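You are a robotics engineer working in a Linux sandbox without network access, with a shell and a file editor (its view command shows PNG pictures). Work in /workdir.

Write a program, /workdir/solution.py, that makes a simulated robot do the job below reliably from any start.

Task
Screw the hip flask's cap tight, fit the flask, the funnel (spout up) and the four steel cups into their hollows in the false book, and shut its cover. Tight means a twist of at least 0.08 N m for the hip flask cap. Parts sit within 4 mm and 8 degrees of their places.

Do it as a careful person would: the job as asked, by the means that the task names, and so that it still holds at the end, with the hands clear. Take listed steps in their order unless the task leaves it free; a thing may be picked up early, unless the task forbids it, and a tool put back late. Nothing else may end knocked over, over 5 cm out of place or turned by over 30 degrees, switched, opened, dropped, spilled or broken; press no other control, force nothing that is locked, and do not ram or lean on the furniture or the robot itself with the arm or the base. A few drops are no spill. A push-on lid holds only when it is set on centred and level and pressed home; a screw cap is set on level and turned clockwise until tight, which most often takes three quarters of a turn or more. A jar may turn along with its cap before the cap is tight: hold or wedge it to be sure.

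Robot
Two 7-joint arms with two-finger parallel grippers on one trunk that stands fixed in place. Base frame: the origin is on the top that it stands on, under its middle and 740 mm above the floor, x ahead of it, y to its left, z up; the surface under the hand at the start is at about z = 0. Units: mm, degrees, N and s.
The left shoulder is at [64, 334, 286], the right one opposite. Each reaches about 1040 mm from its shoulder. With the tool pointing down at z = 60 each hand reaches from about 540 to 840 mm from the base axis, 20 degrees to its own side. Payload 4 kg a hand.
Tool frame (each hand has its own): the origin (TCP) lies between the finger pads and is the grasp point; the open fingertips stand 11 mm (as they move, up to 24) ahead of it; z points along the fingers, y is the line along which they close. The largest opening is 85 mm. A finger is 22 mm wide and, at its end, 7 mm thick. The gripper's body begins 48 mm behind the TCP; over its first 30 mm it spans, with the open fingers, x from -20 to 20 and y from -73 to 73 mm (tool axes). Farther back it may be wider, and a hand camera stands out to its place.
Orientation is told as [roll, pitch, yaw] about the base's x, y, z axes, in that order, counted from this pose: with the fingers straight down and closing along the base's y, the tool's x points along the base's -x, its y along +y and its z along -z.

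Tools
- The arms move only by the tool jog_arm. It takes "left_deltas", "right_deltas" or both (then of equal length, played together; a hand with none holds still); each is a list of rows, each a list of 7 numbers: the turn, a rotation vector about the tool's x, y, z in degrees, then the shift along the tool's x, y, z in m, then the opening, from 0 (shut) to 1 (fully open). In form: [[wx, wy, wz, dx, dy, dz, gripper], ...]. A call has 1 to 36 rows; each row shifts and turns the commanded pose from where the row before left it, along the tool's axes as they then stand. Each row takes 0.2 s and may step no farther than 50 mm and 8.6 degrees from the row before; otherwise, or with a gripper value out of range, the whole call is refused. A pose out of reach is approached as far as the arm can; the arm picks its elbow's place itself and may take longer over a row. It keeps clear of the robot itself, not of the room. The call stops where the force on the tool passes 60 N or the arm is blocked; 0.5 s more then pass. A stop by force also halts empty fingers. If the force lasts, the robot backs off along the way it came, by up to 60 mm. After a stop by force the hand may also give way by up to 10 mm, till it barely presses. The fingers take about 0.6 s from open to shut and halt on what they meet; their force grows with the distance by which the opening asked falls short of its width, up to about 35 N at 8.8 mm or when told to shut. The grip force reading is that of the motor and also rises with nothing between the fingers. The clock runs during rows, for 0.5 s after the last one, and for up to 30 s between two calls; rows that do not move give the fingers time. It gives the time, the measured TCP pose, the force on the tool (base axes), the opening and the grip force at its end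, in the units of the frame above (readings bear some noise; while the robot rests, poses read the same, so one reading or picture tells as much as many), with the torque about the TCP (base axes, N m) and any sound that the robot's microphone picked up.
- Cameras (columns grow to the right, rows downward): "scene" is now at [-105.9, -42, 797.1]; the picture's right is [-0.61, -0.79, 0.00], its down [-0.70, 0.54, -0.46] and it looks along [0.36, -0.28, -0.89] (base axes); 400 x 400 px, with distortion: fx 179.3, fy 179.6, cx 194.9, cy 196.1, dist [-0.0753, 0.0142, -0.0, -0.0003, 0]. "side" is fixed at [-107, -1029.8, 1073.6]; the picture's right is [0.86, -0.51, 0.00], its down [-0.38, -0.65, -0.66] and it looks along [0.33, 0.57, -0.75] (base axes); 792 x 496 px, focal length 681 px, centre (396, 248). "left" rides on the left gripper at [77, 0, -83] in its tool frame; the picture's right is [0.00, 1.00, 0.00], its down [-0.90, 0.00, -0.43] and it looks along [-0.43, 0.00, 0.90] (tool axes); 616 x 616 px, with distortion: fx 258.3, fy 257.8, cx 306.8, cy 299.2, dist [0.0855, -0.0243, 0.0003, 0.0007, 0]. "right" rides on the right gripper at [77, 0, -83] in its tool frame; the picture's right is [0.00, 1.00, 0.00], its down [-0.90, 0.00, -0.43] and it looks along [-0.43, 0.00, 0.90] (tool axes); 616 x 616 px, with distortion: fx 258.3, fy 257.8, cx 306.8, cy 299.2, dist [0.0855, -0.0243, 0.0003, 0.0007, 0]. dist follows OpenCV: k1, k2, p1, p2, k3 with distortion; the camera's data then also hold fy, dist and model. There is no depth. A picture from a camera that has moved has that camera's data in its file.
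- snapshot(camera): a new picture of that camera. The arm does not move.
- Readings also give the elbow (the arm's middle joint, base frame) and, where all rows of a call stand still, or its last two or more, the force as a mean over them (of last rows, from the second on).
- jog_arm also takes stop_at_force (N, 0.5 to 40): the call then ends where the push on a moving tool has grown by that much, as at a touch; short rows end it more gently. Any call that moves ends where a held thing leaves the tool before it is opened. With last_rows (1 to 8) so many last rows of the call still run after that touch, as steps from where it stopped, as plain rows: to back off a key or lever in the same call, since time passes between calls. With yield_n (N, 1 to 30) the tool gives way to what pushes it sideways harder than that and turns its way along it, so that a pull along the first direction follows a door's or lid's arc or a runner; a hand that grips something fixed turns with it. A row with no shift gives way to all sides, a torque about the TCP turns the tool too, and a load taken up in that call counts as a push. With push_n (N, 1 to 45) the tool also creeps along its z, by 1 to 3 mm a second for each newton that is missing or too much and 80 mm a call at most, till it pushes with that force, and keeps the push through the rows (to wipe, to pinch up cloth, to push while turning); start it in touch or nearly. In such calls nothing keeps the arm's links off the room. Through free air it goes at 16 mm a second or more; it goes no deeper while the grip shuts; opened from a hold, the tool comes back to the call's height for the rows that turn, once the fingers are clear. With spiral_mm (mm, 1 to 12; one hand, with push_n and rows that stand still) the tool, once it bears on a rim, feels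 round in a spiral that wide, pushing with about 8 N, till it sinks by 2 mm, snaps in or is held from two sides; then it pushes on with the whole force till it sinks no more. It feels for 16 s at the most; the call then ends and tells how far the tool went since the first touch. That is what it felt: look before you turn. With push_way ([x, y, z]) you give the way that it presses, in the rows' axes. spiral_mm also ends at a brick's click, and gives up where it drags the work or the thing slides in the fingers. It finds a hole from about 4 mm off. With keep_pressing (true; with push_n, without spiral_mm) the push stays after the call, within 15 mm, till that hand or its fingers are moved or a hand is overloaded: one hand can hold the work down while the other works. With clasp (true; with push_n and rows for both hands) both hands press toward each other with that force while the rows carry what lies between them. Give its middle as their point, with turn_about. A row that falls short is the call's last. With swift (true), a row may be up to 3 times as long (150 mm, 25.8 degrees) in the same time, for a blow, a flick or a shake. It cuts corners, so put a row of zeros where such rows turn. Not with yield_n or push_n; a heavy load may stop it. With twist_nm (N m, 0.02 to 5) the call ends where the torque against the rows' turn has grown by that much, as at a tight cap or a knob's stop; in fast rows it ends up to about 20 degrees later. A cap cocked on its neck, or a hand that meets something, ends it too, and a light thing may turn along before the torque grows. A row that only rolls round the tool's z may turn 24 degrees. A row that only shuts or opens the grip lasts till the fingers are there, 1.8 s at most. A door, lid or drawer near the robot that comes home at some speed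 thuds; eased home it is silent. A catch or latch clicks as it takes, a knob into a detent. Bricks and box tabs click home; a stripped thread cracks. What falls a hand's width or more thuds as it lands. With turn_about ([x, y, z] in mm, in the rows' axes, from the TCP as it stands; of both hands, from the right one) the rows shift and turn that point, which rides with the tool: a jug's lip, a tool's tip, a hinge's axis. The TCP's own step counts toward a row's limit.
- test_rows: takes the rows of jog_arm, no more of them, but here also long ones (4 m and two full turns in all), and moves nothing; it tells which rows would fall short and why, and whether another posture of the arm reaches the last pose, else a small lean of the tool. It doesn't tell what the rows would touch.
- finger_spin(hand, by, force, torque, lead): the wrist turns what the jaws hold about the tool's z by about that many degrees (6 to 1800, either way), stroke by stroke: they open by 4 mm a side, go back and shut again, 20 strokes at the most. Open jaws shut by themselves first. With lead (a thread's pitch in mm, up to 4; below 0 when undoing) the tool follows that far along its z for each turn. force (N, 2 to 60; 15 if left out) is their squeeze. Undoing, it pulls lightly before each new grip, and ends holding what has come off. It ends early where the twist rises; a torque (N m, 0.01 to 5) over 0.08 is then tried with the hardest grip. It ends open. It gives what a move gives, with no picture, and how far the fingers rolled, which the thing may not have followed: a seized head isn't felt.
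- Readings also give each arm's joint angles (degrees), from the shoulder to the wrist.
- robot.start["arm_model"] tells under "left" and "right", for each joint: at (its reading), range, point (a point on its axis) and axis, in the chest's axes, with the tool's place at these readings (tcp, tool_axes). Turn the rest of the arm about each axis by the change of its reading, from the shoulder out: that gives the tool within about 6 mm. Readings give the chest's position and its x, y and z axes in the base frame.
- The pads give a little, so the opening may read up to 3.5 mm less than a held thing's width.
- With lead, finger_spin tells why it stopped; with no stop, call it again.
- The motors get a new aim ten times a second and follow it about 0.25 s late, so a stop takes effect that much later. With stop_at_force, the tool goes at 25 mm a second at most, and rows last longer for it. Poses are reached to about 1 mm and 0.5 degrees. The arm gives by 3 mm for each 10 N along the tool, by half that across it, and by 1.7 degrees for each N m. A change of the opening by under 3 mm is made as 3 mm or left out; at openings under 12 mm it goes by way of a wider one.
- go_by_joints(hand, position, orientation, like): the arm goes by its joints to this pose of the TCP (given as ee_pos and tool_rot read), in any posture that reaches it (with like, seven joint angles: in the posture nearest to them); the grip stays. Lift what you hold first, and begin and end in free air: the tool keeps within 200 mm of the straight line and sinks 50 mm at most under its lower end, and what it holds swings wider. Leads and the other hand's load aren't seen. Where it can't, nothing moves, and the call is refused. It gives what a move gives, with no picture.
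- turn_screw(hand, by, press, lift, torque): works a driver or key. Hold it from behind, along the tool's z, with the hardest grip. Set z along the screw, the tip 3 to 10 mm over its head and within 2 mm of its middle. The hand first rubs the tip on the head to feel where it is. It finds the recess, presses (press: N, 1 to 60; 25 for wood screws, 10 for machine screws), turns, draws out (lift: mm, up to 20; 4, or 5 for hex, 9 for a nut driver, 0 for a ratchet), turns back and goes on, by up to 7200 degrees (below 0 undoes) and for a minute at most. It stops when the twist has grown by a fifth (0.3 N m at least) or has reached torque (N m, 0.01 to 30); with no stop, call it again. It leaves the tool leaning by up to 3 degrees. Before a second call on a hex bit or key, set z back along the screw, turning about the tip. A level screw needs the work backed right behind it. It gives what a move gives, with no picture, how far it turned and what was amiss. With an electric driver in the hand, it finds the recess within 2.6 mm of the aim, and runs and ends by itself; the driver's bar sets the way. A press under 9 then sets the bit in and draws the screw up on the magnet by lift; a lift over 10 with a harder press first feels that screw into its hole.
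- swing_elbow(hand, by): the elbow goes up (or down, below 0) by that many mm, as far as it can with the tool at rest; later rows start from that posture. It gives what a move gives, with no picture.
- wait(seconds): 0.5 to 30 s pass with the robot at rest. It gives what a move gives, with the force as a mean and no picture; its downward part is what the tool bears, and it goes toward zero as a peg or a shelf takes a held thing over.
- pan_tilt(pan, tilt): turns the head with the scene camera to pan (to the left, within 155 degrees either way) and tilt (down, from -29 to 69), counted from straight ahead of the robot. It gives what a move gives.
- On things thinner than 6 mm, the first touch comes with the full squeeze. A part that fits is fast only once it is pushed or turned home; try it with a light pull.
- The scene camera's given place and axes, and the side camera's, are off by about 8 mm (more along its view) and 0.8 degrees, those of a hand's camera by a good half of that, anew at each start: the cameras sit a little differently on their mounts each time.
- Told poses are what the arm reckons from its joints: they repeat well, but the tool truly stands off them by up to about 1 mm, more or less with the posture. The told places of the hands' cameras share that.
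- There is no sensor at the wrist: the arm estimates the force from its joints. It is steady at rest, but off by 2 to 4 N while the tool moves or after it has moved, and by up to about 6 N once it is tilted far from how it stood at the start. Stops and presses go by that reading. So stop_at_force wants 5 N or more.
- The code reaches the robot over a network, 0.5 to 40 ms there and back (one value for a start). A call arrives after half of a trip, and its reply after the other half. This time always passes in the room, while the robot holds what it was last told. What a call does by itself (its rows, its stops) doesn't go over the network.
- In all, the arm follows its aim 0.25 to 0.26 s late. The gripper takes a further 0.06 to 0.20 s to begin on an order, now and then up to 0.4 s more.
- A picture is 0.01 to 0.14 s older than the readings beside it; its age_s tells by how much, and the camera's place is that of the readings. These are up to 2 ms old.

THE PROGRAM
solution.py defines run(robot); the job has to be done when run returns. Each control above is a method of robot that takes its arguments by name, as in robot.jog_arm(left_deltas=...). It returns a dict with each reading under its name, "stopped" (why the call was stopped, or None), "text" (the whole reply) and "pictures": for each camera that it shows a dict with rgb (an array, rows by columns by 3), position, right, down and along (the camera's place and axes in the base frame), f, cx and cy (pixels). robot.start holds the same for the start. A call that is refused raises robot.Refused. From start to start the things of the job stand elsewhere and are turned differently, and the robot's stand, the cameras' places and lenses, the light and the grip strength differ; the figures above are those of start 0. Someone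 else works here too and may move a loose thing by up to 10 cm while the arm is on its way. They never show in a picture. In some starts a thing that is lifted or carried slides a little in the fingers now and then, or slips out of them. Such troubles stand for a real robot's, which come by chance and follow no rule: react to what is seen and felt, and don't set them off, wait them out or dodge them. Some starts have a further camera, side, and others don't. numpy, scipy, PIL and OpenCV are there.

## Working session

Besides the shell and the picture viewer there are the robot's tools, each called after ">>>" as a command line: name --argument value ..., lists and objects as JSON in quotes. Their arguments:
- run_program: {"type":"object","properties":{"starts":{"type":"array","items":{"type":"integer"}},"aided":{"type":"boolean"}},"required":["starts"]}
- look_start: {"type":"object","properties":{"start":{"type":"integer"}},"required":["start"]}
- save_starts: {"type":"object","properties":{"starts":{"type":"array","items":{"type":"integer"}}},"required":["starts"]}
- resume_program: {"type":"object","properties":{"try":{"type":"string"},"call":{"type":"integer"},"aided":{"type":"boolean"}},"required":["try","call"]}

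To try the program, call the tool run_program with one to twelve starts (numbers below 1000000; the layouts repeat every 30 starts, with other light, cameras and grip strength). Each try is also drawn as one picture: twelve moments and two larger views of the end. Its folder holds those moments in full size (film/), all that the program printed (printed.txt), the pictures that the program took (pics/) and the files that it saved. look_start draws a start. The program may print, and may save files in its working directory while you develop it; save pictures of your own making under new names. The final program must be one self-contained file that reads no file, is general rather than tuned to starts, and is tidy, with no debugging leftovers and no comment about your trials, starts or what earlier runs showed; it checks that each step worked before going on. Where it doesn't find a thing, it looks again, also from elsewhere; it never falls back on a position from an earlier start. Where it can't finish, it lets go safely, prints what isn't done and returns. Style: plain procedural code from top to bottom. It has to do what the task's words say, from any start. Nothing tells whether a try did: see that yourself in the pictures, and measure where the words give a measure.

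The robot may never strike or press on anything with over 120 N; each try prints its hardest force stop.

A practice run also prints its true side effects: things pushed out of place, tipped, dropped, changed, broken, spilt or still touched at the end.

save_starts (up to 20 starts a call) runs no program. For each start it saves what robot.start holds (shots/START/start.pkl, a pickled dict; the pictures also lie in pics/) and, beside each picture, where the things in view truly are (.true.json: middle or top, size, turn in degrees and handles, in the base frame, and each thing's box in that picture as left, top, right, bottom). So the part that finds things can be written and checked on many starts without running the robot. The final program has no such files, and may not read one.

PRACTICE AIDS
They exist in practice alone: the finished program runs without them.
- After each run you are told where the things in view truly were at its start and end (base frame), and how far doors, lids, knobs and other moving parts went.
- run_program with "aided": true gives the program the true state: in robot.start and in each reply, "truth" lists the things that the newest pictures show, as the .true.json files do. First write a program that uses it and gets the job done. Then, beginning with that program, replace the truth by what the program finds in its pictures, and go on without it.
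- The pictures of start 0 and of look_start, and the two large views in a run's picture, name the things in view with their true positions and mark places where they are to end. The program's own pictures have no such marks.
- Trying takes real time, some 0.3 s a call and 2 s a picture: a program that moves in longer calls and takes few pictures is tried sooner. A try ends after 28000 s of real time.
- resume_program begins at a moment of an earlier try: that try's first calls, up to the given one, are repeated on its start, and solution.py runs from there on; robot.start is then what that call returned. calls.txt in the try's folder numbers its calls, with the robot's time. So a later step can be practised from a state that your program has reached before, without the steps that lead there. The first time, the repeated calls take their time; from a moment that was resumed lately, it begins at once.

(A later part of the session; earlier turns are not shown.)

```bash
cd /workdir && sed -n 1,40p src/45_things.py && cat src/55_fallen.py src/60_look.py
```

```text
# ---------------------------------------------------------------- the things

def part(profile, core=(0.0, 0.0), lines=None):
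    """A solid about the z axis: the rectangle of half sizes core, grown at each height of the profile by its radius.

    lines are the heights and radii at which an edge shows, if not those of the profile.
    """
    return Record(profile=np.array(profile, float), core=np.array(core), lines=profile if lines is None else lines)


NECK_TOP, CAP_SEAT, CAP_HEIGHT, PITCH = 106.0, 95.8, 15.0, 2.0
FLASK_BODY = part([(0, 5), (94.4, 5)], (23.8, 4.8), [(0, 5), (15.8, 5), (77.6, 5), (94.4, 5)])
FUNNEL_CONE = [(0, 19.2), (8.6, 19.2), (23.4, 4.4)]
SHAPES = {
    "cup": [part([(0, 13.2), (37, 18.6)], lines=[(0, 13.2), (37, 17.3)])],
    "funnel": [part(FUNNEL_CONE + [(37.8, 4.4)], lines=FUNNEL_CONE + [(37.8, 2.8)])],
    "cap": [part([(0, 9.2), (CAP_HEIGHT, 9.2)], lines=[(0, 7.4), (0, 9.2), (CAP_HEIGHT, 8.6)])],
    "flask": [FLASK_BODY, part([(94.4, 6.3), (NECK_TOP, 6.3)], lines=[(94.4, 6.3), (NECK_TOP, 6.3), (NECK_TOP, 4.8)])],
    "capped flask": [FLASK_BODY, part([(CAP_SEAT, 9.2), (CAP_SEAT + CAP_HEIGHT, 9.2)])],
}
PARTS = ["flask", "cap", "funnel"] + ["cup"] * 4

# The ways in which each thing can rest on a level top, with its middle over the origin. The first is upright.
MIDDLE = {"cup": 18.5, "funnel": 13.0, "cap": 7.5, "flask": 47.0, "capped flask": 47.0}
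LEANS = {"cup": (0, 180, 82.5), "funnel": (0, 116.5), "cap": (0, 180, 90), "flask": (0, 90), "capped flask": (0, 90)}


def new_thing(kind, pose, views=(), hollow=None):
    """While a thing is held, grip is the tool's pose in its frame, and first_grip what that was when the fingers shut.

    hollow is its pose in the book once it is packed.
    """
    return Record(kind=kind, pose=pose, views=list(views), grip=None, first_grip=None, slides=0, hollow=hollow)


def middle_of(thing):
    return apply(thing.pose, (0, 0, MIDDLE[thing.kind]))


def ring(core, radius, spacing):
# ---------------------------------------------------------------- finding things in the book

def hollows(kind):
    """The poses in the book's frame in which things of a kind are to lie."""
    poses = {"cup": [shift(x, y, HOLLOW_FLOOR) for x, y in CUP_HOLLOWS], "funnel": [shift(*FUNNEL_HOLLOW, HOLLOW_FLOOR)],
             "capped flask": [shift(*FLASK_HOLLOW, HOLLOW_FLOOR) @ turn("z", 180) @ resting("flask", 90)]}
    return poses.get(kind, [])


def empty_hollows(kind):
    filled = [thing.hollow[:3, 3] for thing in W.things if thing.hollow is not None]
    return [hollow for hollow in hollows(kind) if all(length(hollow[:3, 3] - place) > 20 for place in filled)]


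def has_its_colour(kind, pose, views, bodies):
    """Whether the pictures show steel or leather where the thing's middle would be, not yellow lining, paper or wood."""
    points = apply(pose, MIDDLE[kind] * UP) + np.stack(combinations(*[(-6, 0, 6)] * 3), -1)
    seen = np.vstack([sample(colours(view), project(view, points))[in_sight(view, points, bodies[view])] for view in views])
    return len(seen) > 0 and np.median(seen @ (0, 1, -1 if "flask" in kind else 0)) < 0.45


def sits_in_hollow(thing, views, least):
    """Whether the pictures show the thing well seated in its hollow."""
    seat = W.book @ thing.hollow
    axes = frame(apply(seat, MIDDLE[thing.kind] * UP))
    bodies, spread = screens_near(axes[:3, 3], views, [thing]), (1.1, 1.1, 1.7, 3.9, 3.9, 1.5 * ("flask" in thing.kind))
    pose, score = refine(thing.kind, seat, views, bodies, axes, spread, 0.006)
    off = length(apply(pose, MIDDLE[thing.kind] * UP) - axes[:3, 3])
    level = angle_between(pose[:3, 2], seat[:3, 2]) < 9.5
    return score > least and off < 5 and level and has_its_colour(thing.kind, pose, views, bodies)


def relief(place, reach):
    """The height of the book, its cover and the things, for each mm of the book's frame within reach of a place in it."""
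    corner = np.array([place[0] - reach, place[1] - reach, 0])
    x, y = np.mgrid[:2 * reach, :2 * reach] + corner[:2, None, None]
    sunk = (np.abs(x - FLASK_HOLLOW[0]) < np.where(y < 6, 30, 12)) & (np.abs(y + 31) < 60)
    for (a, b), radius in [(FUNNEL_HOLLOW, 20.4)] + [(hollow, 16.2) for hollow in CUP_HOLLOWS]:
        sunk |= np.hypot(x - a, y - b) < radius
    out, slope = HINGE[0] - x, np.radians(180 - W.cover)
    on_cover = (out > 0) & (out < COVER_WIDTH * np.cos(slope)) & (np.abs(y) < 122) & (W.cover > 120)
    height = np.select([sunk, (np.abs(x) < 78) & (np.abs(y) < 111), (np.abs(x + 2) < 89) & (np.abs(y) < 119), on_cover],
                       [HOLLOW_FLOOR, INSERT_TOP, WALL_TOP, HINGE[2] + 2.5 + out * np.tan(slope)])
    for thing in W.things:
        points = apply(inverse(W.book) @ thing.pose, skin_points(thing.kind, 1.0)) - corner
        points = points[np.all((points[:, :2] > 0) & (points[:, :2] < height.shape), 1) & (thing.grip is None)]
        np.maximum.at(height, tuple(points[:, :2].astype(int).T), points[:, 2])
    return height.astype(np.float32)


def attitudes(kind):
    """The ways in which a thing may lie on uneven ground, with its middle at the origin."""
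    if "flask" in kind:
        yaw, lean, roll = combinations(np.arange(0, 180, 10), (0, 54, 66, 78, 90, 102, 114, 126), (-28, -14, 0, 14, 28))
    else:
        yaw, lean, roll = np.array([(yaw, lean, 0) for lean in np.linspace(0, 180, 14) for yaw
                                    in np.linspace(0, 360, 1 + int(24 * np.sin(np.radians(lean))), endpoint=False)]).T
    return turn("z", yaw) @ turn("x", lean) @ turn("z", roll) @ shift(z=-MIDDLE[kind])


def rough_falls(kind, views, place, bodies):
    """For each attitude, the best (score, pose) of a thing that lies on whatever is there, near a place in the book's frame.

    A pose counts the less, the farther one of its halves is from bearing on anything.
    """
    height, skin = relief(place, 120), skin_points(kind, 7 if "flask" in kind else 4)
    x, y = combinations(*[np.arange(-42, 43, 3)] * 2)
    for attitude in attitudes(kind):
        points = apply(attitude, skin)
        i, j = (0.94 * points[:, :2] + 120).round().astype(int).T
        borne = height[i[:, None] + x, j[:, None] + y] - points[:, 2:].astype(np.float32)
        z = np.array([borne[points @ side > -4].max(0) for side in turn("z", np.arange(0, 360, 60))[:, :3, 0]])
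        places = apply(W.book, np.c_[x + place[0], y + place[1], z.max(0)])
        pose = frame(np.median(places, 0) + 15 * UP, (W.book @ attitude)[:3, :3]) @ shift(z=-MIDDLE[kind])
        shifts = frame(places - apply(pose, MIDDLE[kind] * UP))
        scores = agreement(edges_in_sight(kind, pose, views, bodies), shifts, 1.6)
        scores -= np.maximum(np.ptp(z, axis=0) - 6, 0) / 100
        yield scores.max(), shifts[np.argmax(scores)] @ pose


def without_known_edges(view):
    """A copy of a view in which the edges of the book and of the things that are known go unheeded."""
    keep = np.ones(view.blind.shape, np.float32)
    edges = [(W.book, points, np.cross(UP, brighter)) for points, brighter in [book_edges(apply(inverse(W.book), eye(view)))]]
    edges += [(thing.pose, *outline(thing.kind, apply(inverse(thing.pose), eye(view)))) for thing in W.things]
    for pose, points, along in edges:
        ends = project(view, apply(pose, points[:, None] + [[-4], [4]] * along[:, None]))
        cv2.polylines(keep, ends.clip(-999, 9999).round().astype(np.int32), False, 0, 3)
    return changed(view, heeded=keep)


def refine_fallen(kind, pose, views):
    spread = (1.1, 1.1, 1.1, 3.9, 3.9, 3.9 * ("flask" in kind))
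    return refine(kind, pose, views, {view: view.screens for view in views}, pose @ shift(z=MIDDLE[kind]), spread, 0.002)


def fit_fallen(kind, views, places):
    """The thing that best fits the pictures when it lies anyhow near one of the places in the book's frame, and its score."""
    blanked = [without_known_edges(view) for view in views]
    bodies = {view: view.screens for view in views + blanked}
    rough = sorted((fit for place in places for fit in rough_falls(kind, blanked, place, bodies)), key=lambda fit: -fit[0])
    likely = [pose for _, pose in rough[:300] if has_its_colour(kind, pose, views, bodies)][:20]
    pose, score = max((refine_fallen(kind, pose, views) for pose in likely), key=lambda fit: fit[1], default=(rough[0][1], 0.0))
    thing = new_thing(kind, pose, views)
    set_right_way_round(thing, views)
    return thing, score


def borne_out(thing, views):
    """Whether further pictures show a fallen thing as it was fitted. They also serve to improve its pose."""
    thing.views = views + thing.views
    thing.pose = refine_fallen(thing.kind, thing.pose, thing.views)[0]
    sights = edges_in_sight(thing.kind, thing.pose, views, {view: view.screens for view in views})
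    return agreement(sights, shift(*combinations(*[(-0.7, 0, 0.7)] * 3)), 0).max() > (0.27 if "flask" in thing.kind else 0.33)


def find_fallen(hand, places):
    """Add the missing things that sit in their hollows, or lie askew near places in the book's frame."""
    views = close_views(hand, apply(W.book, np.mean(places, 0)), 3, 220)
    for kind in missing():
        seated = [new_thing(kind, W.book @ hollow, hollow=hollow) for hollow in empty_hollows(kind)]
        found = [thing for thing in seated if sits_in_hollow(thing, views, 0.42)]
        if not found:
            thing, score = fit_fallen(kind, views, places)
            if score > (0.35 if "flask" in kind else 0.46) and borne_out(thing, close_views(hand, middle_of(thing), 2)):
                found = [thing]
        W.things += found[:1]


# ---------------------------------------------------------------- looking about

def go_to_best(hand, joints, costs, what):
    """Travel to the cheapest of the postures to which there is a way."""
    for patient, index in product((False, True), np.argsort(costs)[:min(np.isfinite(costs).sum(), 12)]):
        if try_travel(hand, joints[index], patient):
            return index
    raise Trouble(f"the {hand} hand cannot get {what}")


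def posture_costs(hand, poses, berth=20.0):
    """The joints for poses in free air and the cost of going there, which is infinite where the arm cannot be."""
    joints, costs = solve(hand, poses), np.full(len(poses), np.inf)
    able = in_range(joints)
    if able.any():
        load = None if W.held[hand] is None else load_spheres(W.held[hand])
        room = clearance(hand, joints[able], W.reading[hand + "_width"], obstacles(hand), load)
        costs[able] = np.where(room > berth, effort(joints_now(hand), joints[able]) + strain(joints[able]), np.inf)
    return joints, costs


def hovering(hand, radii, heights, yaws):
    """Poses all round an arm's foot, with the tool pointing down."""
    heading, radius, height, yaw = combinations(np.arange(-150, 151, 15), radii, heights, yaws)
    return shift(*W.shoulder[hand][:2]) @ turn("z", heading) @ shift(radius, 0, height) @ hand_down(yaw)


def is_parked(hand):
    return W.parked[hand] is W.aim[hand]


def park(hand):
    """Draw an arm in and turn it away from the work."""
    if is_parked(hand):
        return
    poses = hovering(hand, (185, 310), (340,), (-90, 0, 90))
    joints, costs = posture_costs(hand, poses)
    places = np.hstack([apply(poses, [(0, 0, 0), CAMERA_PLACE]), elbow_frame(hand, joints)[:, None, :3, 3]])[..., :2]
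    away = np.min([length(places - place) for place in (W.book[:2, 3], W.shoulder[OTHER[hand]][:2] / 2)], 0).clip(0, 450)
    go_to_best(hand, joints, costs - away[:, :2].min(1) / 25 - away[:, 2] / 50, "out of the way")
    W.parked[hand] = W.aim[hand]


def measure_book(view):
    """The book's pose by one picture, with the number and share of the edge points that agree. It is sought ever farther off."""
    def better(old, new):
        return new if new[1] * new[2] > 1.2 * old[1] * old[2] else old

    fit = fit_book([view], W.book, (5, 3, 2))
    for x, y in ((0, 0), (6, 0), (-6, 0), (0, 6), (0, -6)):
        if fit[2] < 0.7:
            fit = better(fit, fit_book([view], W.book @ shift(x, y)))
    if fit[2] < 0.4:
        fit = better(fit, fit_book([view], spot_book(view)[1]))
    return fit


def note_book(book):
    """Note the book's pose. If it has moved, what is packed has gone along and the earlier pictures of it are void."""
    if W.book is not None and length(step_between(W.book, book)) >= 1.5:
        W.book_views = []
    W.book = book
    for thing in W.things:
        if thing.hollow is not None:
            thing.pose = book @ thing.hollow


def book_has_moved(book):
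    """Note the book's new pose, and give up the present step if that is far from the old one."""
    moved = length(step_between(W.book, book))
    note_book(book)
    if moved > 10:
        raise Trouble("the book has been moved")


def look(hand):
    """Take a picture with a hand's camera, and make sure by it that the book is where it was."""
    view = snapshot(hand)
    if hand in W.calibrated and W.cover > 80 and match_book_edges(view, W.book, 2)[3] > 70:
        book, count, share = measure_book(view)
        moved, sight = length(step_between(W.book, book)), eye(view) - apply(book, INSERT_TOP * UP)
        doubt = max(sight @ sight / (150 * sight[2]), 1.5 if count > 100 else 3)
        if share > 0.5 and moved < 1.5 and count > 140 and len(W.book_views) < 14:
            W.book_views.append(view)
        elif share > 0.5 and count > 55 and moved >= doubt:
            book_has_moved(book)
    return view


def look_at(hand, point, distance, unlike=(), apart=28.0, face=UP):
    """Take a picture of a point on a face, from another direction and with the hand turned otherwise than in the views unlike."""
    yaw, tilt, aside, scale = combinations(np.arange(0, 360, 20), (-40, -20, 0, 20, 40), (-0.45, 0, 0.45), (1, 1.3, 1.7))
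    rays = unit(np.stack([np.full_like(aside, -0.43), aside, np.full_like(aside, 0.9)], -1))
    poses = frame(point) @ hand_down(yaw, tilt) @ frame(-CAMERA_PLACE - (distance * scale)[:, None] * rays)
    joints, costs = posture_costs(hand, poses)
    eyes = apply(poses, CAMERA_PLACE)
    costs += 4 * scale + np.abs(aside) + np.abs(tilt) / 25 + np.maximum(angle_between(eyes - point, UP) - 45, 0) / 6
    costs += 60 * np.maximum(0.4 - unit(eyes - point) @ face, 0)
    for around in apply(pointing(point, face, (0.6, 0.8, 0.1)), [(0, 0, 0), (16, 0, 0), (-16, 0, 0), (0, 16, 0), (0, -16, 0)]):
        costs += 4 * hidden(eyes, around, [body for body in obstacles(hand) if body.name != "unseen"])
    for view in unlike:
        costs += np.maximum(apart - angle_between(eyes - point, eye(view) - point), 0) / 3
        costs += np.maximum(2.5 * apart - angle_between(poses[:, :3, 1], view.tool[:3, 1]), 0) / 12
        costs += np.maximum(distance / 2 - length(poses[:, :3, 3] - view.tool[:3, 3]), 0) / 15
    go_to_best(hand, joints, costs, "a view")
    return look(hand)


def find_book(views):
    """The book's pose, found afresh in whichever picture shows it best, or None."""
    (match, book), view = max(((spot_book(view), view) for view in views), key=lambda found: found[0][0])
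    if match < 0.55:
        return None
    return fit_book([view], book)[0] if view.name in OTHER else book


def calibrate(hand):
    """Measure the book's pose and the camera's seat on the hand together, from pictures with the hand turned."""
    for _ in range(3):
        views = []
        for _ in range(3):
            views.append(look_at(hand, apply(W.book, (0, 0, 25)), 270, views))
        for depth in (0, 20, -20):
            W.mount[hand] = shift(z=depth)
            book = find_book(views)
            book = fit_book(views, W.book if book is None else book, calibrate=hand)[0]
            if min(fit_book([view], book, (2,))[2] for view in views) > 0.65:
                note_book(book)
                W.book_views += views
                W.calibrated.add(hand)
                return refit_camera(hand)
        W.mount[hand] = np.eye(4)
        book = find_book([views[-1], snapshot("scene")])
        if book is not None:
            note_book(book)
    raise Trouble(f"the {hand} camera's pictures of the book do not agree")


def refit_camera(hand):
    if sum(view.name == hand for view in W.book_views) >= 3:
        W.book = fit_book(W.book_views, W.book, (6, 4, 3, 2, 2), hand)[0]


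def use(hand):
    """Make a hand the one at work."""
    if W.held[OTHER[hand]] is None:
        park(OTHER[hand])
    if hand not in W.calibrated:
        calibrate(hand)


def nearest_hand():
    return min(OTHER, key=lambda hand: length(W.shoulder[hand] - W.book[:3, 3]))


def change_cost(hand):
    """About how many seconds it takes to make a hand the one at work."""
    return 8.0 * (not is_parked(OTHER[hand])) + 8.0 * (hand not in W.calibrated)


def covered(pose, cells, bodies):
    """Which cells of the table a hand's camera sees well from each of the tool poses."""
    eyes = apply(pose, [CAMERA_PLACE])
    x, y, z = np.moveaxis(apply(inverse(pose @ frame(CAMERA_PLACE) @ turn("y", -25.5)), cells), -1, 0)
    good = (np.abs(y) < 1.0 * z) & (x < 0.95 * z) & (x > -0.08 * z) & (length(cells - eyes) < 520)
    return good & (angle_between(eyes - cells, UP) < 52) & ~hidden(eyes, cells, bodies)


def survey(hand, cells, views, least_gain):
    """Add pictures to the views till the cells of the table have been seen from two places, as far as it pays."""
    poses = hovering(hand, (240, 380, 520, 640), (230,), np.arange(0, 360, 45))
    sees = covered(poses, cells, book_solids() + stand_solids() + arm_solids(OTHER[hand]))
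    for _ in range(10):
        wanted = np.maximum(2 - sum((covered(view.tool, cells, view.screens) for view in views), np.zeros(len(cells))), 0)
        gain = sees @ wanted
        for view in views:
            gain[(length(apply(poses, CAMERA_PLACE) - eye(view)) < 100) & (view.cover == W.cover)] = 0
        joints, costs = posture_costs(hand, poses)
        costs = np.where(gain >= least_gain, (costs + 3) / np.maximum(gain, 1), np.inf)
        if np.isinf(costs).all():
            return
        go_to_best(hand, joints, costs, "a view of the table")
        views.append(look(hand))


def close_views(hand, place, count, distance=170):
    views = []
    for _ in range(count):
        views.append(look_at(hand, place, distance, views, apart=45))
    return views


def find_things(hand, views, dismissed, least):
    """Add the missing things that the views show. What is doubtful or not upright is first looked at from close by."""
    places, doubtful = odd_places(views)[:30], []
    every = [(kind, lean) for kind in sorted(set(W.parts)) for lean in LEANS[kind]]
    for choices in ([(kind, 0) for kind in ("cup", "funnel", "cap")], [(kind, lean) for kind, lean in every if "flask" in kind],
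                    [(kind, lean) for kind, lean in every if "flask" not in kind and lean]):
        for place in places:
            if not explained(place) and any(kind in missing() for kind, _ in choices):
                thing, score = identify(place, views, choices)
                if score > least - 0.05 and thing.kind in missing():
                    plain = thing.kind != "cap" and (thing.pose[2, 2] > 0.9 or "flask" in thing.kind)
                    if plain and score > 0.55 and len(thing.views) > 1:
                        W.things.append(thing)
                    else:
                        doubtful.append((score, thing))
    for score, thing in sorted(doubtful, key=lambda found: -found[0]):
        place = middle_of(thing)
        new = not explained(place * (1, 1, 0), 4) and all(length(place - other) > 20 for other in dismissed)
        if new and thing.kind in missing():
            dismissed.append(place)
            thing, score = identify(place * (1, 1, 0), close_views(hand, place, 1 if score > 0.6 else 2) + views, every)
            if score > least and thing.kind in missing():
                W.things.append(thing)
                if thing.kind == "cap":
                    ends = [unit(side * thing.pose[:3, 2] - 0.35 * UP) for side in (1, -1) if abs(thing.pose[2, 2]) < 0.5]
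                    set_right_way_round(thing, thing.views + [look_at(hand, middle_of(thing), 170, face=end) for end in ends])


def search_fallen(hand, views):
    """Look for missing things that lie in the book, lean on it or on one another, or lie on the open cover."""
    supports = book_solids()[:4] + [body for thing in W.things for body in thing_solids(thing)]
    odd = [place for place in odd_places(views)[:12]
           if not explained(place) and min(distance_to(body, place) for body in supports) < 95]
    areas = [list(product((-38, 42), (-76, 0, 76), (25,)))] + [[apply(inverse(W.book), place + 20 * UP)] for place in odd[:2]]
    if W.cover > 120:
        areas.append(list(product((-205, -125), (-76, 0, 76), (95,))))
    for places in areas:
        if missing():
            find_fallen(hand, places)


def find_missing(*kinds):
    """Search, if a thing of these kinds is missing or any has been lost: where it was seen last, all over, under the cover."""
    if not (set(kinds) & set(missing()) or W.clutter or W.last_seen):
        return
    hand, cells = nearest_hand(), table_cells()
    x, y, _ = apply(inverse(W.book), cells).T
    under_cover = cells[(x < -100) & (x > -260) & (np.abs(y) < 130)]
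    nearby = cells[np.min([length((cells - place)[:, :2]) for place in W.last_seen] + [np.full(len(cells), np.inf)], 0) < 150]
    over_book = any(distance_to(block(W.book, (-250, 90), (-122, 122), (0, 999)), place) < 40 for place in W.last_seen)
    tallest = 115 if any("flask" in kind for kind in missing()) else 40
    W.clutter = [block(W.table, W.table_x, W.table_y, (0, tallest), name="unseen")]
    use(hand)
    views, dismissed = [view for view in W.book_views if not W.things], []
    for area, least_gain in ((nearby, 8), (cells, 60), (cells, 5), (under_cover, 3)):
        if missing() and len(area):
            if area is under_cover and W.cover > 100:
                swing_cover(COVER_UPRIGHT)
                use(hand)
                dismissed = []
            survey(hand, area, views, least_gain)
            refit_camera(hand)
            find_things(hand, views, dismissed, 0.4 if area is under_cover else 0.45)
            if area is under_cover or area is nearby and over_book:
                search_fallen(hand, views)
    W.clutter, W.last_seen = [], []
    # The wall is known only roughly, but it cannot be nearer than a thing that lies before it.
    for thing in W.things:
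        W.walls[0].inverse[1, 3] -= max(28 - distance_to(W.walls[0], middle_of(thing)), 0)


def table_cells(pitch=30, z=12.0):
    return grid_points(W.table, np.add(W.table_x, (20, -10)), np.add(W.table_y, (20, -10)), pitch, z).reshape(-1, 3)


def find_workplace():
    """Find the book and the table, turning the head if need be."""
    views = [make_view(name, W.robot.start["pictures"][name]) for name in ("scene", "left", "right")]
    pan, tilt = W.reading["head pan, tilt"]
    for further in (45, -45, 90, -90, None):
        W.book = find_book(views)
        if W.book is not None:
            return find_table(views)
        if further is None:
            raise Trouble("the book is not to be seen")
        W.reading = W.robot.pan_tilt(pan=float(np.clip(pan + further, -150, 150)), tilt=tilt)
        views.append(snapshot("scene"))
```

```bash
cd /workdir && cat src/70_carry.py
```

```text
# ---------------------------------------------------------------- planning grips

BACK_OFF, LIFT = 70.0, 55.0
TILT_COSTS = {tilt: (tilt / 18) ** 2 for tilt in (0, 15, -15, 30, -30, 45, -45)}


def new_grip(tip, tilt, width, yaw=0, cost=0.0, packs=False, then=np.eye(4)):
    """A grip with the middle of the fingertips at tip (along the heading yaw, and up) in the thing's frame.

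    packs tells whether the thing can be set into its hollow with it.
    """
    pose = turn("z", yaw) @ shift(tip[0], 0, tip[1]) @ hand_down(0, tilt) @ shift(z=-fingertip(width)) @ then
    return Record(pose=pose, tilt=tilt, width=width, cost=cost, packs=packs)


def past(height, depth, tilt):
    """Where the fingertips are when they reach depth beyond a height on the thing's axis."""
    return -depth * np.sin(np.radians(tilt)), height - depth * np.cos(np.radians(tilt))


def cup_grips():
    """By the rim, across the body, from end to end, and by the wall with one finger inside."""
    return ([new_grip(past(36, 11, tilt), tilt, 37, 0, cost, True) for tilt, cost in {**TILT_COSTS, 60: 12}.items()]
            + [new_grip(past(34, 5, tilt), tilt, 37, 0, 14) for tilt in (60, 85, -85, 105)]
            + [new_grip(past(20, 6, tilt), tilt, 33, 0, 9) for tilt in (120, 135, -135, 180)]
            + [new_grip(past(18.5, 5, 90), 90, 37, 0, 35, then=turn("z", side)) for side in (90, -90)]
            + [new_grip((0, 27), 0, 6, 0, 35, then=shift(y=side)) for side in (15.4, -15.4)])


def funnel_grips():
    """By the spout, and across the rim."""
    return ([new_grip(past(31, 5.5 * np.cos(np.radians(tilt)), tilt), tilt, 8.6, 0, 2 * cost, True)
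             for tilt, cost in TILT_COSTS.items()]
            + [new_grip((-8.5, 11.7), 60, 38, 0, 30)]
            + [new_grip(past(4, 8, tilt), tilt, 38, 0, 9) for tilt in (110, -110)])


def cap_grips():
    """Across it from above, from the side and from below, and from end to end. The first is the one to screw it on with."""
    sines = {tilt: np.sin(np.radians(tilt)) for tilt in TILT_COSTS}
    sideways = (0, 10, 45, 18), (-2.2, 11.7, 60, 9), (-6.5, 7.5, 90, 4), (-2.2, 3.3, 120, 9)
    return ([new_grip((-7 * sines[tilt], 2.4 + 11 * abs(sines[tilt])), tilt, 18.5, 0, cost, tilt == 0)
             for tilt, cost in TILT_COSTS.items()]
            + [new_grip((side * x, z), side * tilt, 18.5, 0, cost) for side in (1, -1) for x, z, tilt, cost in sideways]
            + [new_grip((0, 12.6), 180, 18.5, 0, 9)]
            + [new_grip((-6.5, 7.5), 90, 15, 0, 25, then=turn("z", side)) for side in (90, -90)])


def flask_grips(capped):
    """By the cap if it has one, by the shoulders, and across the middle of a face."""
    grips = [new_grip((0, CAP_SEAT + 2.4), 0, 18.5, 0, 6)] if capped else []
    grips += [new_grip(past(80, 10, tilt), tilt, 58, 90, cost / 2) for tilt, cost in {**TILT_COSTS, 60: 12}.items()]
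    grips += [new_grip(past(82, 8, tilt), tilt, 20, 0, cost / 2) for tilt, cost in TILT_COSTS.items() if not capped]
    for lean, side in product((0, 6, -6, 12, -12, 20, -20, 30, -30), (1, -1)):
        tilt, depth = side * (90 - lean), max(5 - abs(lean) / 6, 2)
        grips.append(new_grip(past(47, depth, tilt), tilt, 58, 90, (lean / 12) ** 2, abs(lean) <= 20))
    return grips


def grips_for(kind):
    if "flask" in kind:
        return flask_grips(kind != "flask")
    return {"cup": cup_grips, "funnel": funnel_grips, "cap": cap_grips}[kind]()


def spun(kind, poses):
    """The poses, each with all the turns about the thing's axis that leave it looking the same."""
    return np.asarray(poses)[..., None, :, :] @ turn("z", np.arange(0, 360, 180 if "flask" in kind else 15))


def grip_costs(hand, kind, poses, grip, bodies, slack, least_room=0.5):
    """What it costs to take up or set down a thing in each of the poses with a grip, and the joints at each.

    The fingers come and go along the tool's axis, opened wider by slack; the thing goes straight up or down.
    """
    tools = (poses @ grip.pose).reshape(-1, 4, 4)
    costs, joints = np.full(len(tools), np.inf), np.zeros((len(tools), 6))
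    slant = abs(grip.pose[2, 1]) + (0.6 if "flask" in kind else 0.135)
    level = np.flatnonzero((np.abs(tools[:, 2, 1]) < slant) & (tools[:, 2, 2] < -0.05))
    if len(level):
        path = [shift(z=z) @ tools[level] for z in (LIFT, 20)] + [tools[level] @ shift(z=-z) for z in (0, 15, 35, BACK_OFF)]
        run, able = follow(hand, np.stack(path, 1))
        level, run = level[able], run[able]
    if len(level):
        load = load_spheres(Record(kind=kind, grip=grip.pose))
        empty = clearance(hand, run[:, 2:].reshape(-1, 6), grip.width + slack, bodies).reshape(-1, 4)
        loaded = clearance(hand, run[:, :2].reshape(-1, 6), grip.width, bodies, load).reshape(-1, 2)
        room = np.minimum(empty.min(1), loaded.min(1))
        costs[level] = np.where(room > least_room, 2 * strain(run).max(1) + 12 / np.maximum(room, 0.5), np.inf)
        joints[level] = run[:, 2]
    for shunned_hand, pose in W.shunned:
        alike = (length(tools[:, :3, 3] - pose[:3, 3]) < 25) & (np.abs(tools[:, :3, :3] - pose[:3, :3]).max((1, 2)) < 0.35)
        costs += 15 * alike * (shunned_hand == hand)
    return costs.reshape(poses.shape[:-2]), joints.reshape(poses.shape[:-2] + (6,))


def grip_obstacles(hand, thing=None):
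    """What will be in a hand's way, but for one thing, once the other arm is parked."""
    other = OTHER[hand]
    arm = arm_solids(other) if is_parked(other) else [rod(W.shoulder[other], W.shoulder[other] + UPPER_ARM * UP, 62, "arm")]
    return obstacles(hand, [thing], other_arm=False) + arm


def free_spots(thing, room):
    """Places on the table with room round them, out of the cover's reach and away from the edges."""
    spots = table_cells(50, 0)
    spots = spots[inland(spots) > 110]
    bodies = stand_solids()[:2] + [block(W.book, (-250, 90), (-122, 122), (0, 140))]
    bodies += [body for other in W.things if other is not thing for body in thing_solids(other)]
    free = np.min([distance_to(body, spots + 15 * UP) for body in bodies], 0) > room
    return spots[free & (np.min([length((spots - foot)[:, :2]) for foot in W.shoulder.values()], 0) > 280)]


def held_grip(hand):
    return changed(W.grip[hand], pose=W.held[hand].grip)


def ways_to_take(thing):
    """For each hand and grip with which the thing can be had, the best way, as (cost, hand, grip, pose, joints)."""
    for hand in OTHER:
        if W.held[hand] is thing:
            return [(0.0, hand, held_grip(hand), thing.pose, joints_now(hand))]
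    ways, poses = [], spun(thing.kind, thing.pose)
    for hand in [hand for hand in OTHER if W.held[hand] is None]:
        bodies = grip_obstacles(hand, thing)
        for grip in grips_for(thing.kind):
            costs, joints = grip_costs(hand, thing.kind, poses, grip, bodies, 14)
            costs = costs + effort(joints_now(hand), joints) / 2 + grip.cost + change_cost(hand)
            best = np.argmin(costs)
            if np.isfinite(costs[best]):
                ways.append((costs[best], hand, grip, poses[best], joints[best]))
    return ways


def best_move(thing, ways, targets, extra=0.0, final=False):
    """The cheapest way to bring the thing to one of the target poses, each of which may bear an extra cost."""
    best, targets = Record(cost=np.inf), spun(thing.kind, targets)
    for cost, hand, grip, pose, first in sorted(ways, key=lambda way: way[0]):
        if cost + np.min(extra) < best.cost:
            costs, joints = grip_costs(hand, thing.kind, targets, grip, grip_obstacles(hand, thing), 4)
            costs = cost + costs + effort(first, joints) / 2 + np.reshape(extra, (-1, 1))
            index = np.unravel_index(np.argmin(costs), costs.shape)
            if costs[index] < best.cost:
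                best = Record(cost=costs[index], hand=hand, grip=grip, start=pose, target=targets[index],
                              cover=W.cover, final=final)
    return best


def relay_poses(thing, hands):
    """Poses in which the thing could be put aside on the table, within good reach of one of the hands."""
    spots = free_spots(thing, 95 if "flask" in thing.kind else 70)
    reach = np.min([np.abs(length((spots - W.shoulder[hand])[:, :2]) - 450) for hand in hands], 0)
    way = length(spots - thing.pose[:3, 3]) + length(spots - W.book[:3, 3]) / 2 + reach
    rests = [turn("z", yaw) @ resting(thing.kind, lean) for lean in LEANS[thing.kind]
             if lean == 0 or "flask" in thing.kind or lean < angle_between(thing.pose[:3, 2], UP) + 60
             for yaw in (range(0, 360, 30) if lean % 180 or "flask" in thing.kind else (0,))]
    return (frame(spots[np.argsort(way)[:40:2]])[:, None] @ np.array(rests)).reshape(-1, 4, 4)


def handling_costs(hand, thing, poses, grip, slack=14):
    """What it costs to take up or set down the thing with a grip in each of the poses, from whichever side is best."""
    return grip_costs(hand, thing.kind, spun(thing.kind, poses), grip, grip_obstacles(hand, thing), slack)[0].min(1)


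def plan_relay(thing, ways, onward, further=0):
    """A move to where the thing can be had with one of the onward (cost, hand, grip), after up to further more such moves."""
    if not ways or not onward:
        return Record(cost=np.inf)
    hands = sorted({way[1] for way in onward + ways * further})
    poses = np.vstack([relay_poses(thing, [hand]) for hand in hands]) if further else relay_poses(thing, hands)
    costs = np.min([cost + handling_costs(hand, thing, poses, grip) for cost, hand, grip in onward], 0)
    moves = [handling_costs(hand, thing, poses, grip) + grip.cost / 2
             for hand in hands for grip in grips_for(thing.kind) if further]
    for _ in range(further):
        costs = np.min([costs] + [at_poses + np.min(at_poses + costs) + 60 for at_poses in moves], 0)
    return best_move(thing, ways, poses, costs + 25)


def cover_choices():
    """While planning, suppose the cover as it is and then swung the other way. Yields what each costs."""
    now = W.cover
    try:
        yield 0
        W.cover = other_cover_angle()
        yield 18
    finally:
        W.cover = now


def plan_carry(thing, targets, packing):
    """The next move toward one of the targets: straight there, or to where the thing can be gripped anew."""
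    plans, ways, onward = [], {}, []
    for toll in cover_choices():
        ways[toll] = [(cost + toll, *rest) for cost, *rest in ways_to_take(thing) if thing.grip is None or not toll]
        plans.append(best_move(thing, [way for way in ways[toll] if way[2].packs or not packing], targets, final=True))
    if min(plan.cost for plan in plans) > 30:
        for toll in cover_choices():
            for hand, grip in product(OTHER, [grip for grip in grips_for(thing.kind) if grip.packs or not packing]):
                cost = handling_costs(hand, thing, targets, grip, 4).min() + grip.cost
                onward.append((cost + toll + 8 * (hand not in W.calibrated), hand, grip))
        onward = sorted((way for way in onward if np.isfinite(way[0])), key=lambda way: way[0])
        plans += [plan_relay(thing, ways[toll], onward[:10]) for toll in cover_choices()]
    if np.isinf(min(plan.cost for plan in plans)):
        plans += [plan_relay(thing, ways[toll], onward, 2) for toll in cover_choices()]
    return min(plans, key=lambda plan: plan.cost)


# ---------------------------------------------------------------- taking up and setting down

def lose(thing, why):
    """Note that a thing is not where it was taken to be, so that it is searched for."""
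    for hand in OTHER:
        if W.held[hand] is thing:
            W.held[hand] = None
    W.things = [other for other in W.things if other is not thing]
    W.last_seen.append(middle_of(thing))
    raise Trouble(f"the {thing.kind} {why}")


def check_resting(hand, thing):
    """Look whether a thing still rests where it did, and measure its pose anew."""
    view, axes = look(hand), frame(middle_of(thing))
    views = thing.views[:2] + [view]
    bodies = screens_near(axes[:3, 3], views, [thing])
    turning = 0 if "flask" not in thing.kind and abs(thing.pose[2, 2]) > 0.99 else 2
    if hand not in W.calibrated or not edges_in_sight(thing.kind, thing.pose, [view], bodies):
        return
    pose, score = refine(thing.kind, thing.pose, [view], bodies, axes, (2.5, 2.5, 0, 0, 0, turning), 0.004)
    if score < 0.33:
        lose(thing, "is not where it was")
    if length(step_between(thing.pose, pose)) > 2.5:
        views = [view]
    thing.pose = refine(thing.kind, pose, views, bodies, axes, (0.5, 0.5, 0, 0, 0, turning / 2))[0]
    thing.views = views[::-1]
    if set_right_way_round(thing, [view], 0.25):
        raise Trouble(f"the {thing.kind} lies the other way round")


def check_held(hand):
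    """Look how the held thing now sits in the fingers. Gives the picture.

    A small thing that has slid is not fitted anywhere before it has been set down and gripped anew.
    """
    thing, view = W.held[hand], look(hand)
    if hand not in W.calibrated:
        return view
    pose, score = fit_held(thing, view)
    if score > 0.3:
        thing.pose, thing.grip = pose, inverse(pose) @ view.tool
    slide = step_between(thing.first_grip @ shift(z=16), thing.grip @ shift(z=16))
    slid = score < 0.37 or length(slide[:3]) > 2.5 or length(slide[3:]) > 7
    if slid and W.grip[hand].packs and "flask" not in thing.kind and thing.slides < 3:
        W.grip[hand].packs, thing.slides = False, thing.slides + 1
    return view


def note_grip(hand, thing, grip, tool):
    """Note that a hand holds a thing; tool is the tool's pose in the thing's frame."""
    W.held[hand], W.grip[hand] = thing, changed(grip)
    thing.grip, thing.first_grip, thing.views, thing.hollow = tool, tool, [], None


def settle(hand, pose):
    """Go to a pose nearby as exactly as the joints allow."""
    move(hand, [pose], 6, rest=1)
    for _ in range(2):
        if length(step_between(pose, tool_pose(hand))[:3]) > 0.5:
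            correct(hand)
            move(hand, [pose], 6, rest=1)


def take(hand, thing, grip, pose):
    """Grip a thing that rests in the given one of its like poses, and lift it."""
    use(hand)
    thing.pose = pose
    set_opening(hand, grip.width + 14)
    W.shunned.append((hand, pose @ grip.pose))
    travel(hand, follow(hand, pose @ grip.pose @ shift(z=[0, -BACK_OFF]))[0][1])
    check_resting(hand, thing)
    tool = thing.pose @ grip.pose
    if not robot_accepts(hand, [tool @ shift(z=-35), tool, shift(z=20) @ tool]):
        raise Trouble(f"the {hand} arm cannot reach the {thing.kind} that way")
    move(hand, [tool @ shift(z=-BACK_OFF + 10), tool @ shift(z=-32)], 14)
    correct(hand)
    move(hand, [tool @ shift(z=-28), tool], 5, stop_at_force=12)
    if length(step_between(tool, tool_pose(hand))[:3]) > 0.8:
        settle(hand, tool)
    set_opening(hand, grip.width - 10)
    if abs(W.reading[hand + "_width"] - grip.width) > 4.5:
        let_go(hand, grip.width + 14)
        lose(thing, "did not come to lie between the fingers")
    W.shunned.pop()
    seat = inverse(tool_pose(hand)) @ thing.pose
    note_grip(hand, thing, grip, grip.pose @ shift(*(inverse(grip.pose)[:3, 3] - seat[:3, 3]) * (1, 0, 1)))
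    move(hand, shift(z=[3, 10, LIFT]) @ W.aim[hand], 16, rest=1)
    check_held(hand)


def let_go(hand, opening):
    """Open the fingers, giving way to the book if they are close to its wall, and draw them back."""
    thing, W.held[hand] = W.held[hand], None
    if thing is not None:
        thing.grip = None
    spheres, sides = hand_spheres(min(opening, FULL_OPENING)), (0.0, -1.8, 1.8)
    room = gaps(apply(W.aim[hand] @ shift(y=sides), spheres[:, :3]), spheres[:, 3], book_solids())
    set_opening(hand, opening, sides[np.argmax(np.minimum(room, 6) + (1, 0, 0))])
    move(hand, [W.aim[hand] @ shift(z=-20)], 7)
    move(hand, [W.aim[hand] @ shift(z=20 - BACK_OFF)], 20, rest=1)


def line_up(hand, target, in_book):
    """Hold the thing just over a target, looking again as long as it is found to have slid. Gives the last picture."""
    thing, view, before = W.held[hand], check_held(hand), None
    for _ in range(4):
        cost = grip_costs(hand, thing.kind, target[None], held_grip(hand), grip_obstacles(hand, thing), 2, -2.0)[0][0]
        if np.isinf(cost) or in_book and not W.grip[hand].packs:
            raise Trouble(f"the {thing.kind} has slid in the fingers")
        if before is not None and length(step_between(before, thing.grip)) < 6:
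            break
        before = thing.grip
        if jog(hand, [shift(z=18) @ target @ thing.grip], 5, rest=1, stop_at_force=10) and in_book:
            W.grip[hand].packs = False
            raise Trouble(f"the {thing.kind} meets something over its hollow")
        view = check_held(hand)
    return view


def lower(hand, tool, overshoot):
    """Go straight down to a pose, but stop at a light touch. Tells whether the tool got there."""
    jog(hand, [shift(z=-overshoot) @ tool], 3, stop_at_force=6)
    return tool_pose(hand)[2, 3] < tool[2, 3] + 2 + overshoot


def feel_for_table(hand, target):
    """Lower the held thing till it bears on the table. An early touch counts if it comes twice alike. Tells whether it bears."""
    line_up(hand, target, False)
    before = np.inf
    for _ in range(4):
        if lower(hand, target @ W.held[hand].grip, 4) or abs(W.aim[hand][2, 3] - before) < 1.5:
            return True
        before = W.aim[hand][2, 3]
        move(hand, [shift(z=6) @ W.aim[hand]], 4)
    return False


def feel_into_hollow(hand, hollow):
    """Lower the held thing into a hollow, trying a little to all sides where it meets the rim. Tells whether it went in."""
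    thing = W.held[hand]
    for offsets in ([(0, 0), (1.3, 0), (-1.3, 0)], [(0, 0), (0, 1.3), (0, -1.3)],
                    [(2.4, 0), (-2.4, 0), *product((1.5, -1.5), repeat=2)]):
        book, count, share = measure_book(line_up(hand, W.book @ hollow, True))
        if count < 30 or share < 0.45:
            book = W.book
        elif length(step_between(W.book, book)) > 2.5:
            book_has_moved(book)
        tool = book @ hollow @ thing.grip
        for x, y in offsets:
            moved = frame(x * np.cross(UP, tool[:3, 1]) + y * tool[:3, 1]) @ tool
            settle(hand, shift(z=14.5) @ moved)
            if lower(hand, moved, 2):
                return True
            move(hand, [shift(z=4) @ W.aim[hand]], 4)
    return False


def set_down(hand, target, hollow):
    """Bring the held thing over a target on the table or else over a hollow, lower it till it bears, and let go."""
    thing, in_book = W.held[hand], hollow is not None
    if in_book and not W.grip[hand].packs:
        raise Trouble(f"the {thing.kind} has slid in the fingers")
    tool = (W.book @ hollow if in_book else target) @ thing.grip
    W.shunned.append((hand, tool))
    travel(hand, follow(hand, shift(z=[0, LIFT]) @ tool)[0][1])
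    if not (feel_into_hollow(hand, hollow) if in_book else feel_for_table(hand, target)):
        W.grip[hand].packs = False
        raise Trouble(f"the {thing.kind} does not go down into its place")
    W.shunned.pop()
    thing.pose, thing.hollow = W.book @ hollow if in_book else target, hollow
    let_go(hand, W.grip[hand].width + (5 if in_book else 9))
    if not in_book:
        check_resting(hand, thing)


def make_move(thing, plan, packing=False):
    """Carry out a planned move, or else the step that has to come before it. Tells whether the move itself was made."""
    if np.isinf(plan.cost):
        make_room(thing)
    elif abs(plan.cover - W.cover) > 20:
        swing_cover(plan.cover)
    elif W.held[OTHER[plan.hand]] is None and not is_parked(OTHER[plan.hand]):
        park(OTHER[plan.hand])
    else:
        hollow = inverse(W.book) @ plan.target if packing and plan.final else None
        if W.held[plan.hand] is not thing:
            take(plan.hand, thing, plan.grip, plan.start)
        set_down(plan.hand, plan.target, hollow)
        return True
    return False


def put_aside(thing):
    """Bring a thing to any free place on the table. Tells whether there was a way."""
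    for _ in range(3):
        ways = ways_to_take(thing)
        plan = best_move(thing, ways, relay_poses(thing, [way[1] for way in ways] or OTHER))
        if np.isinf(plan.cost) or make_move(thing, plan):
            return np.isfinite(plan.cost)
    return False


def make_room(thing):
    """For want of a way to move a thing, put it down if it is held, or else put a near neighbour of it aside."""
    loose = [other for other in W.things if other.hollow is None and (other is not thing or thing.grip is not None)]
    for other in sorted(loose, key=lambda other: length(middle_of(other) - middle_of(thing))):
        if length(middle_of(other) - middle_of(thing)) < 110 and put_aside(other):
            return
    if thing.grip is None:
        lose(thing, "lies where no hand can get it")
    raise Trouble(f"there is no way to move the {thing.kind}")


def empty_hands(but=None):
    for thing in list(W.held.values()):
        if thing is not None and thing is not but and not put_aside(thing):
            raise Trouble(f"there is nowhere to put the {thing.kind}")


def carry(thing, targets, packing=False):
    """Bring a thing to one of the targets, which for packing are poses in the book's frame."""
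    empty_hands(but=thing)
    for _ in range(10):
        plan = plan_carry(thing, W.book @ targets if packing else targets, packing)
        if make_move(thing, plan, packing) and plan.final:
            return
    raise Trouble(f"the {thing.kind} does not get any nearer to its place")
```

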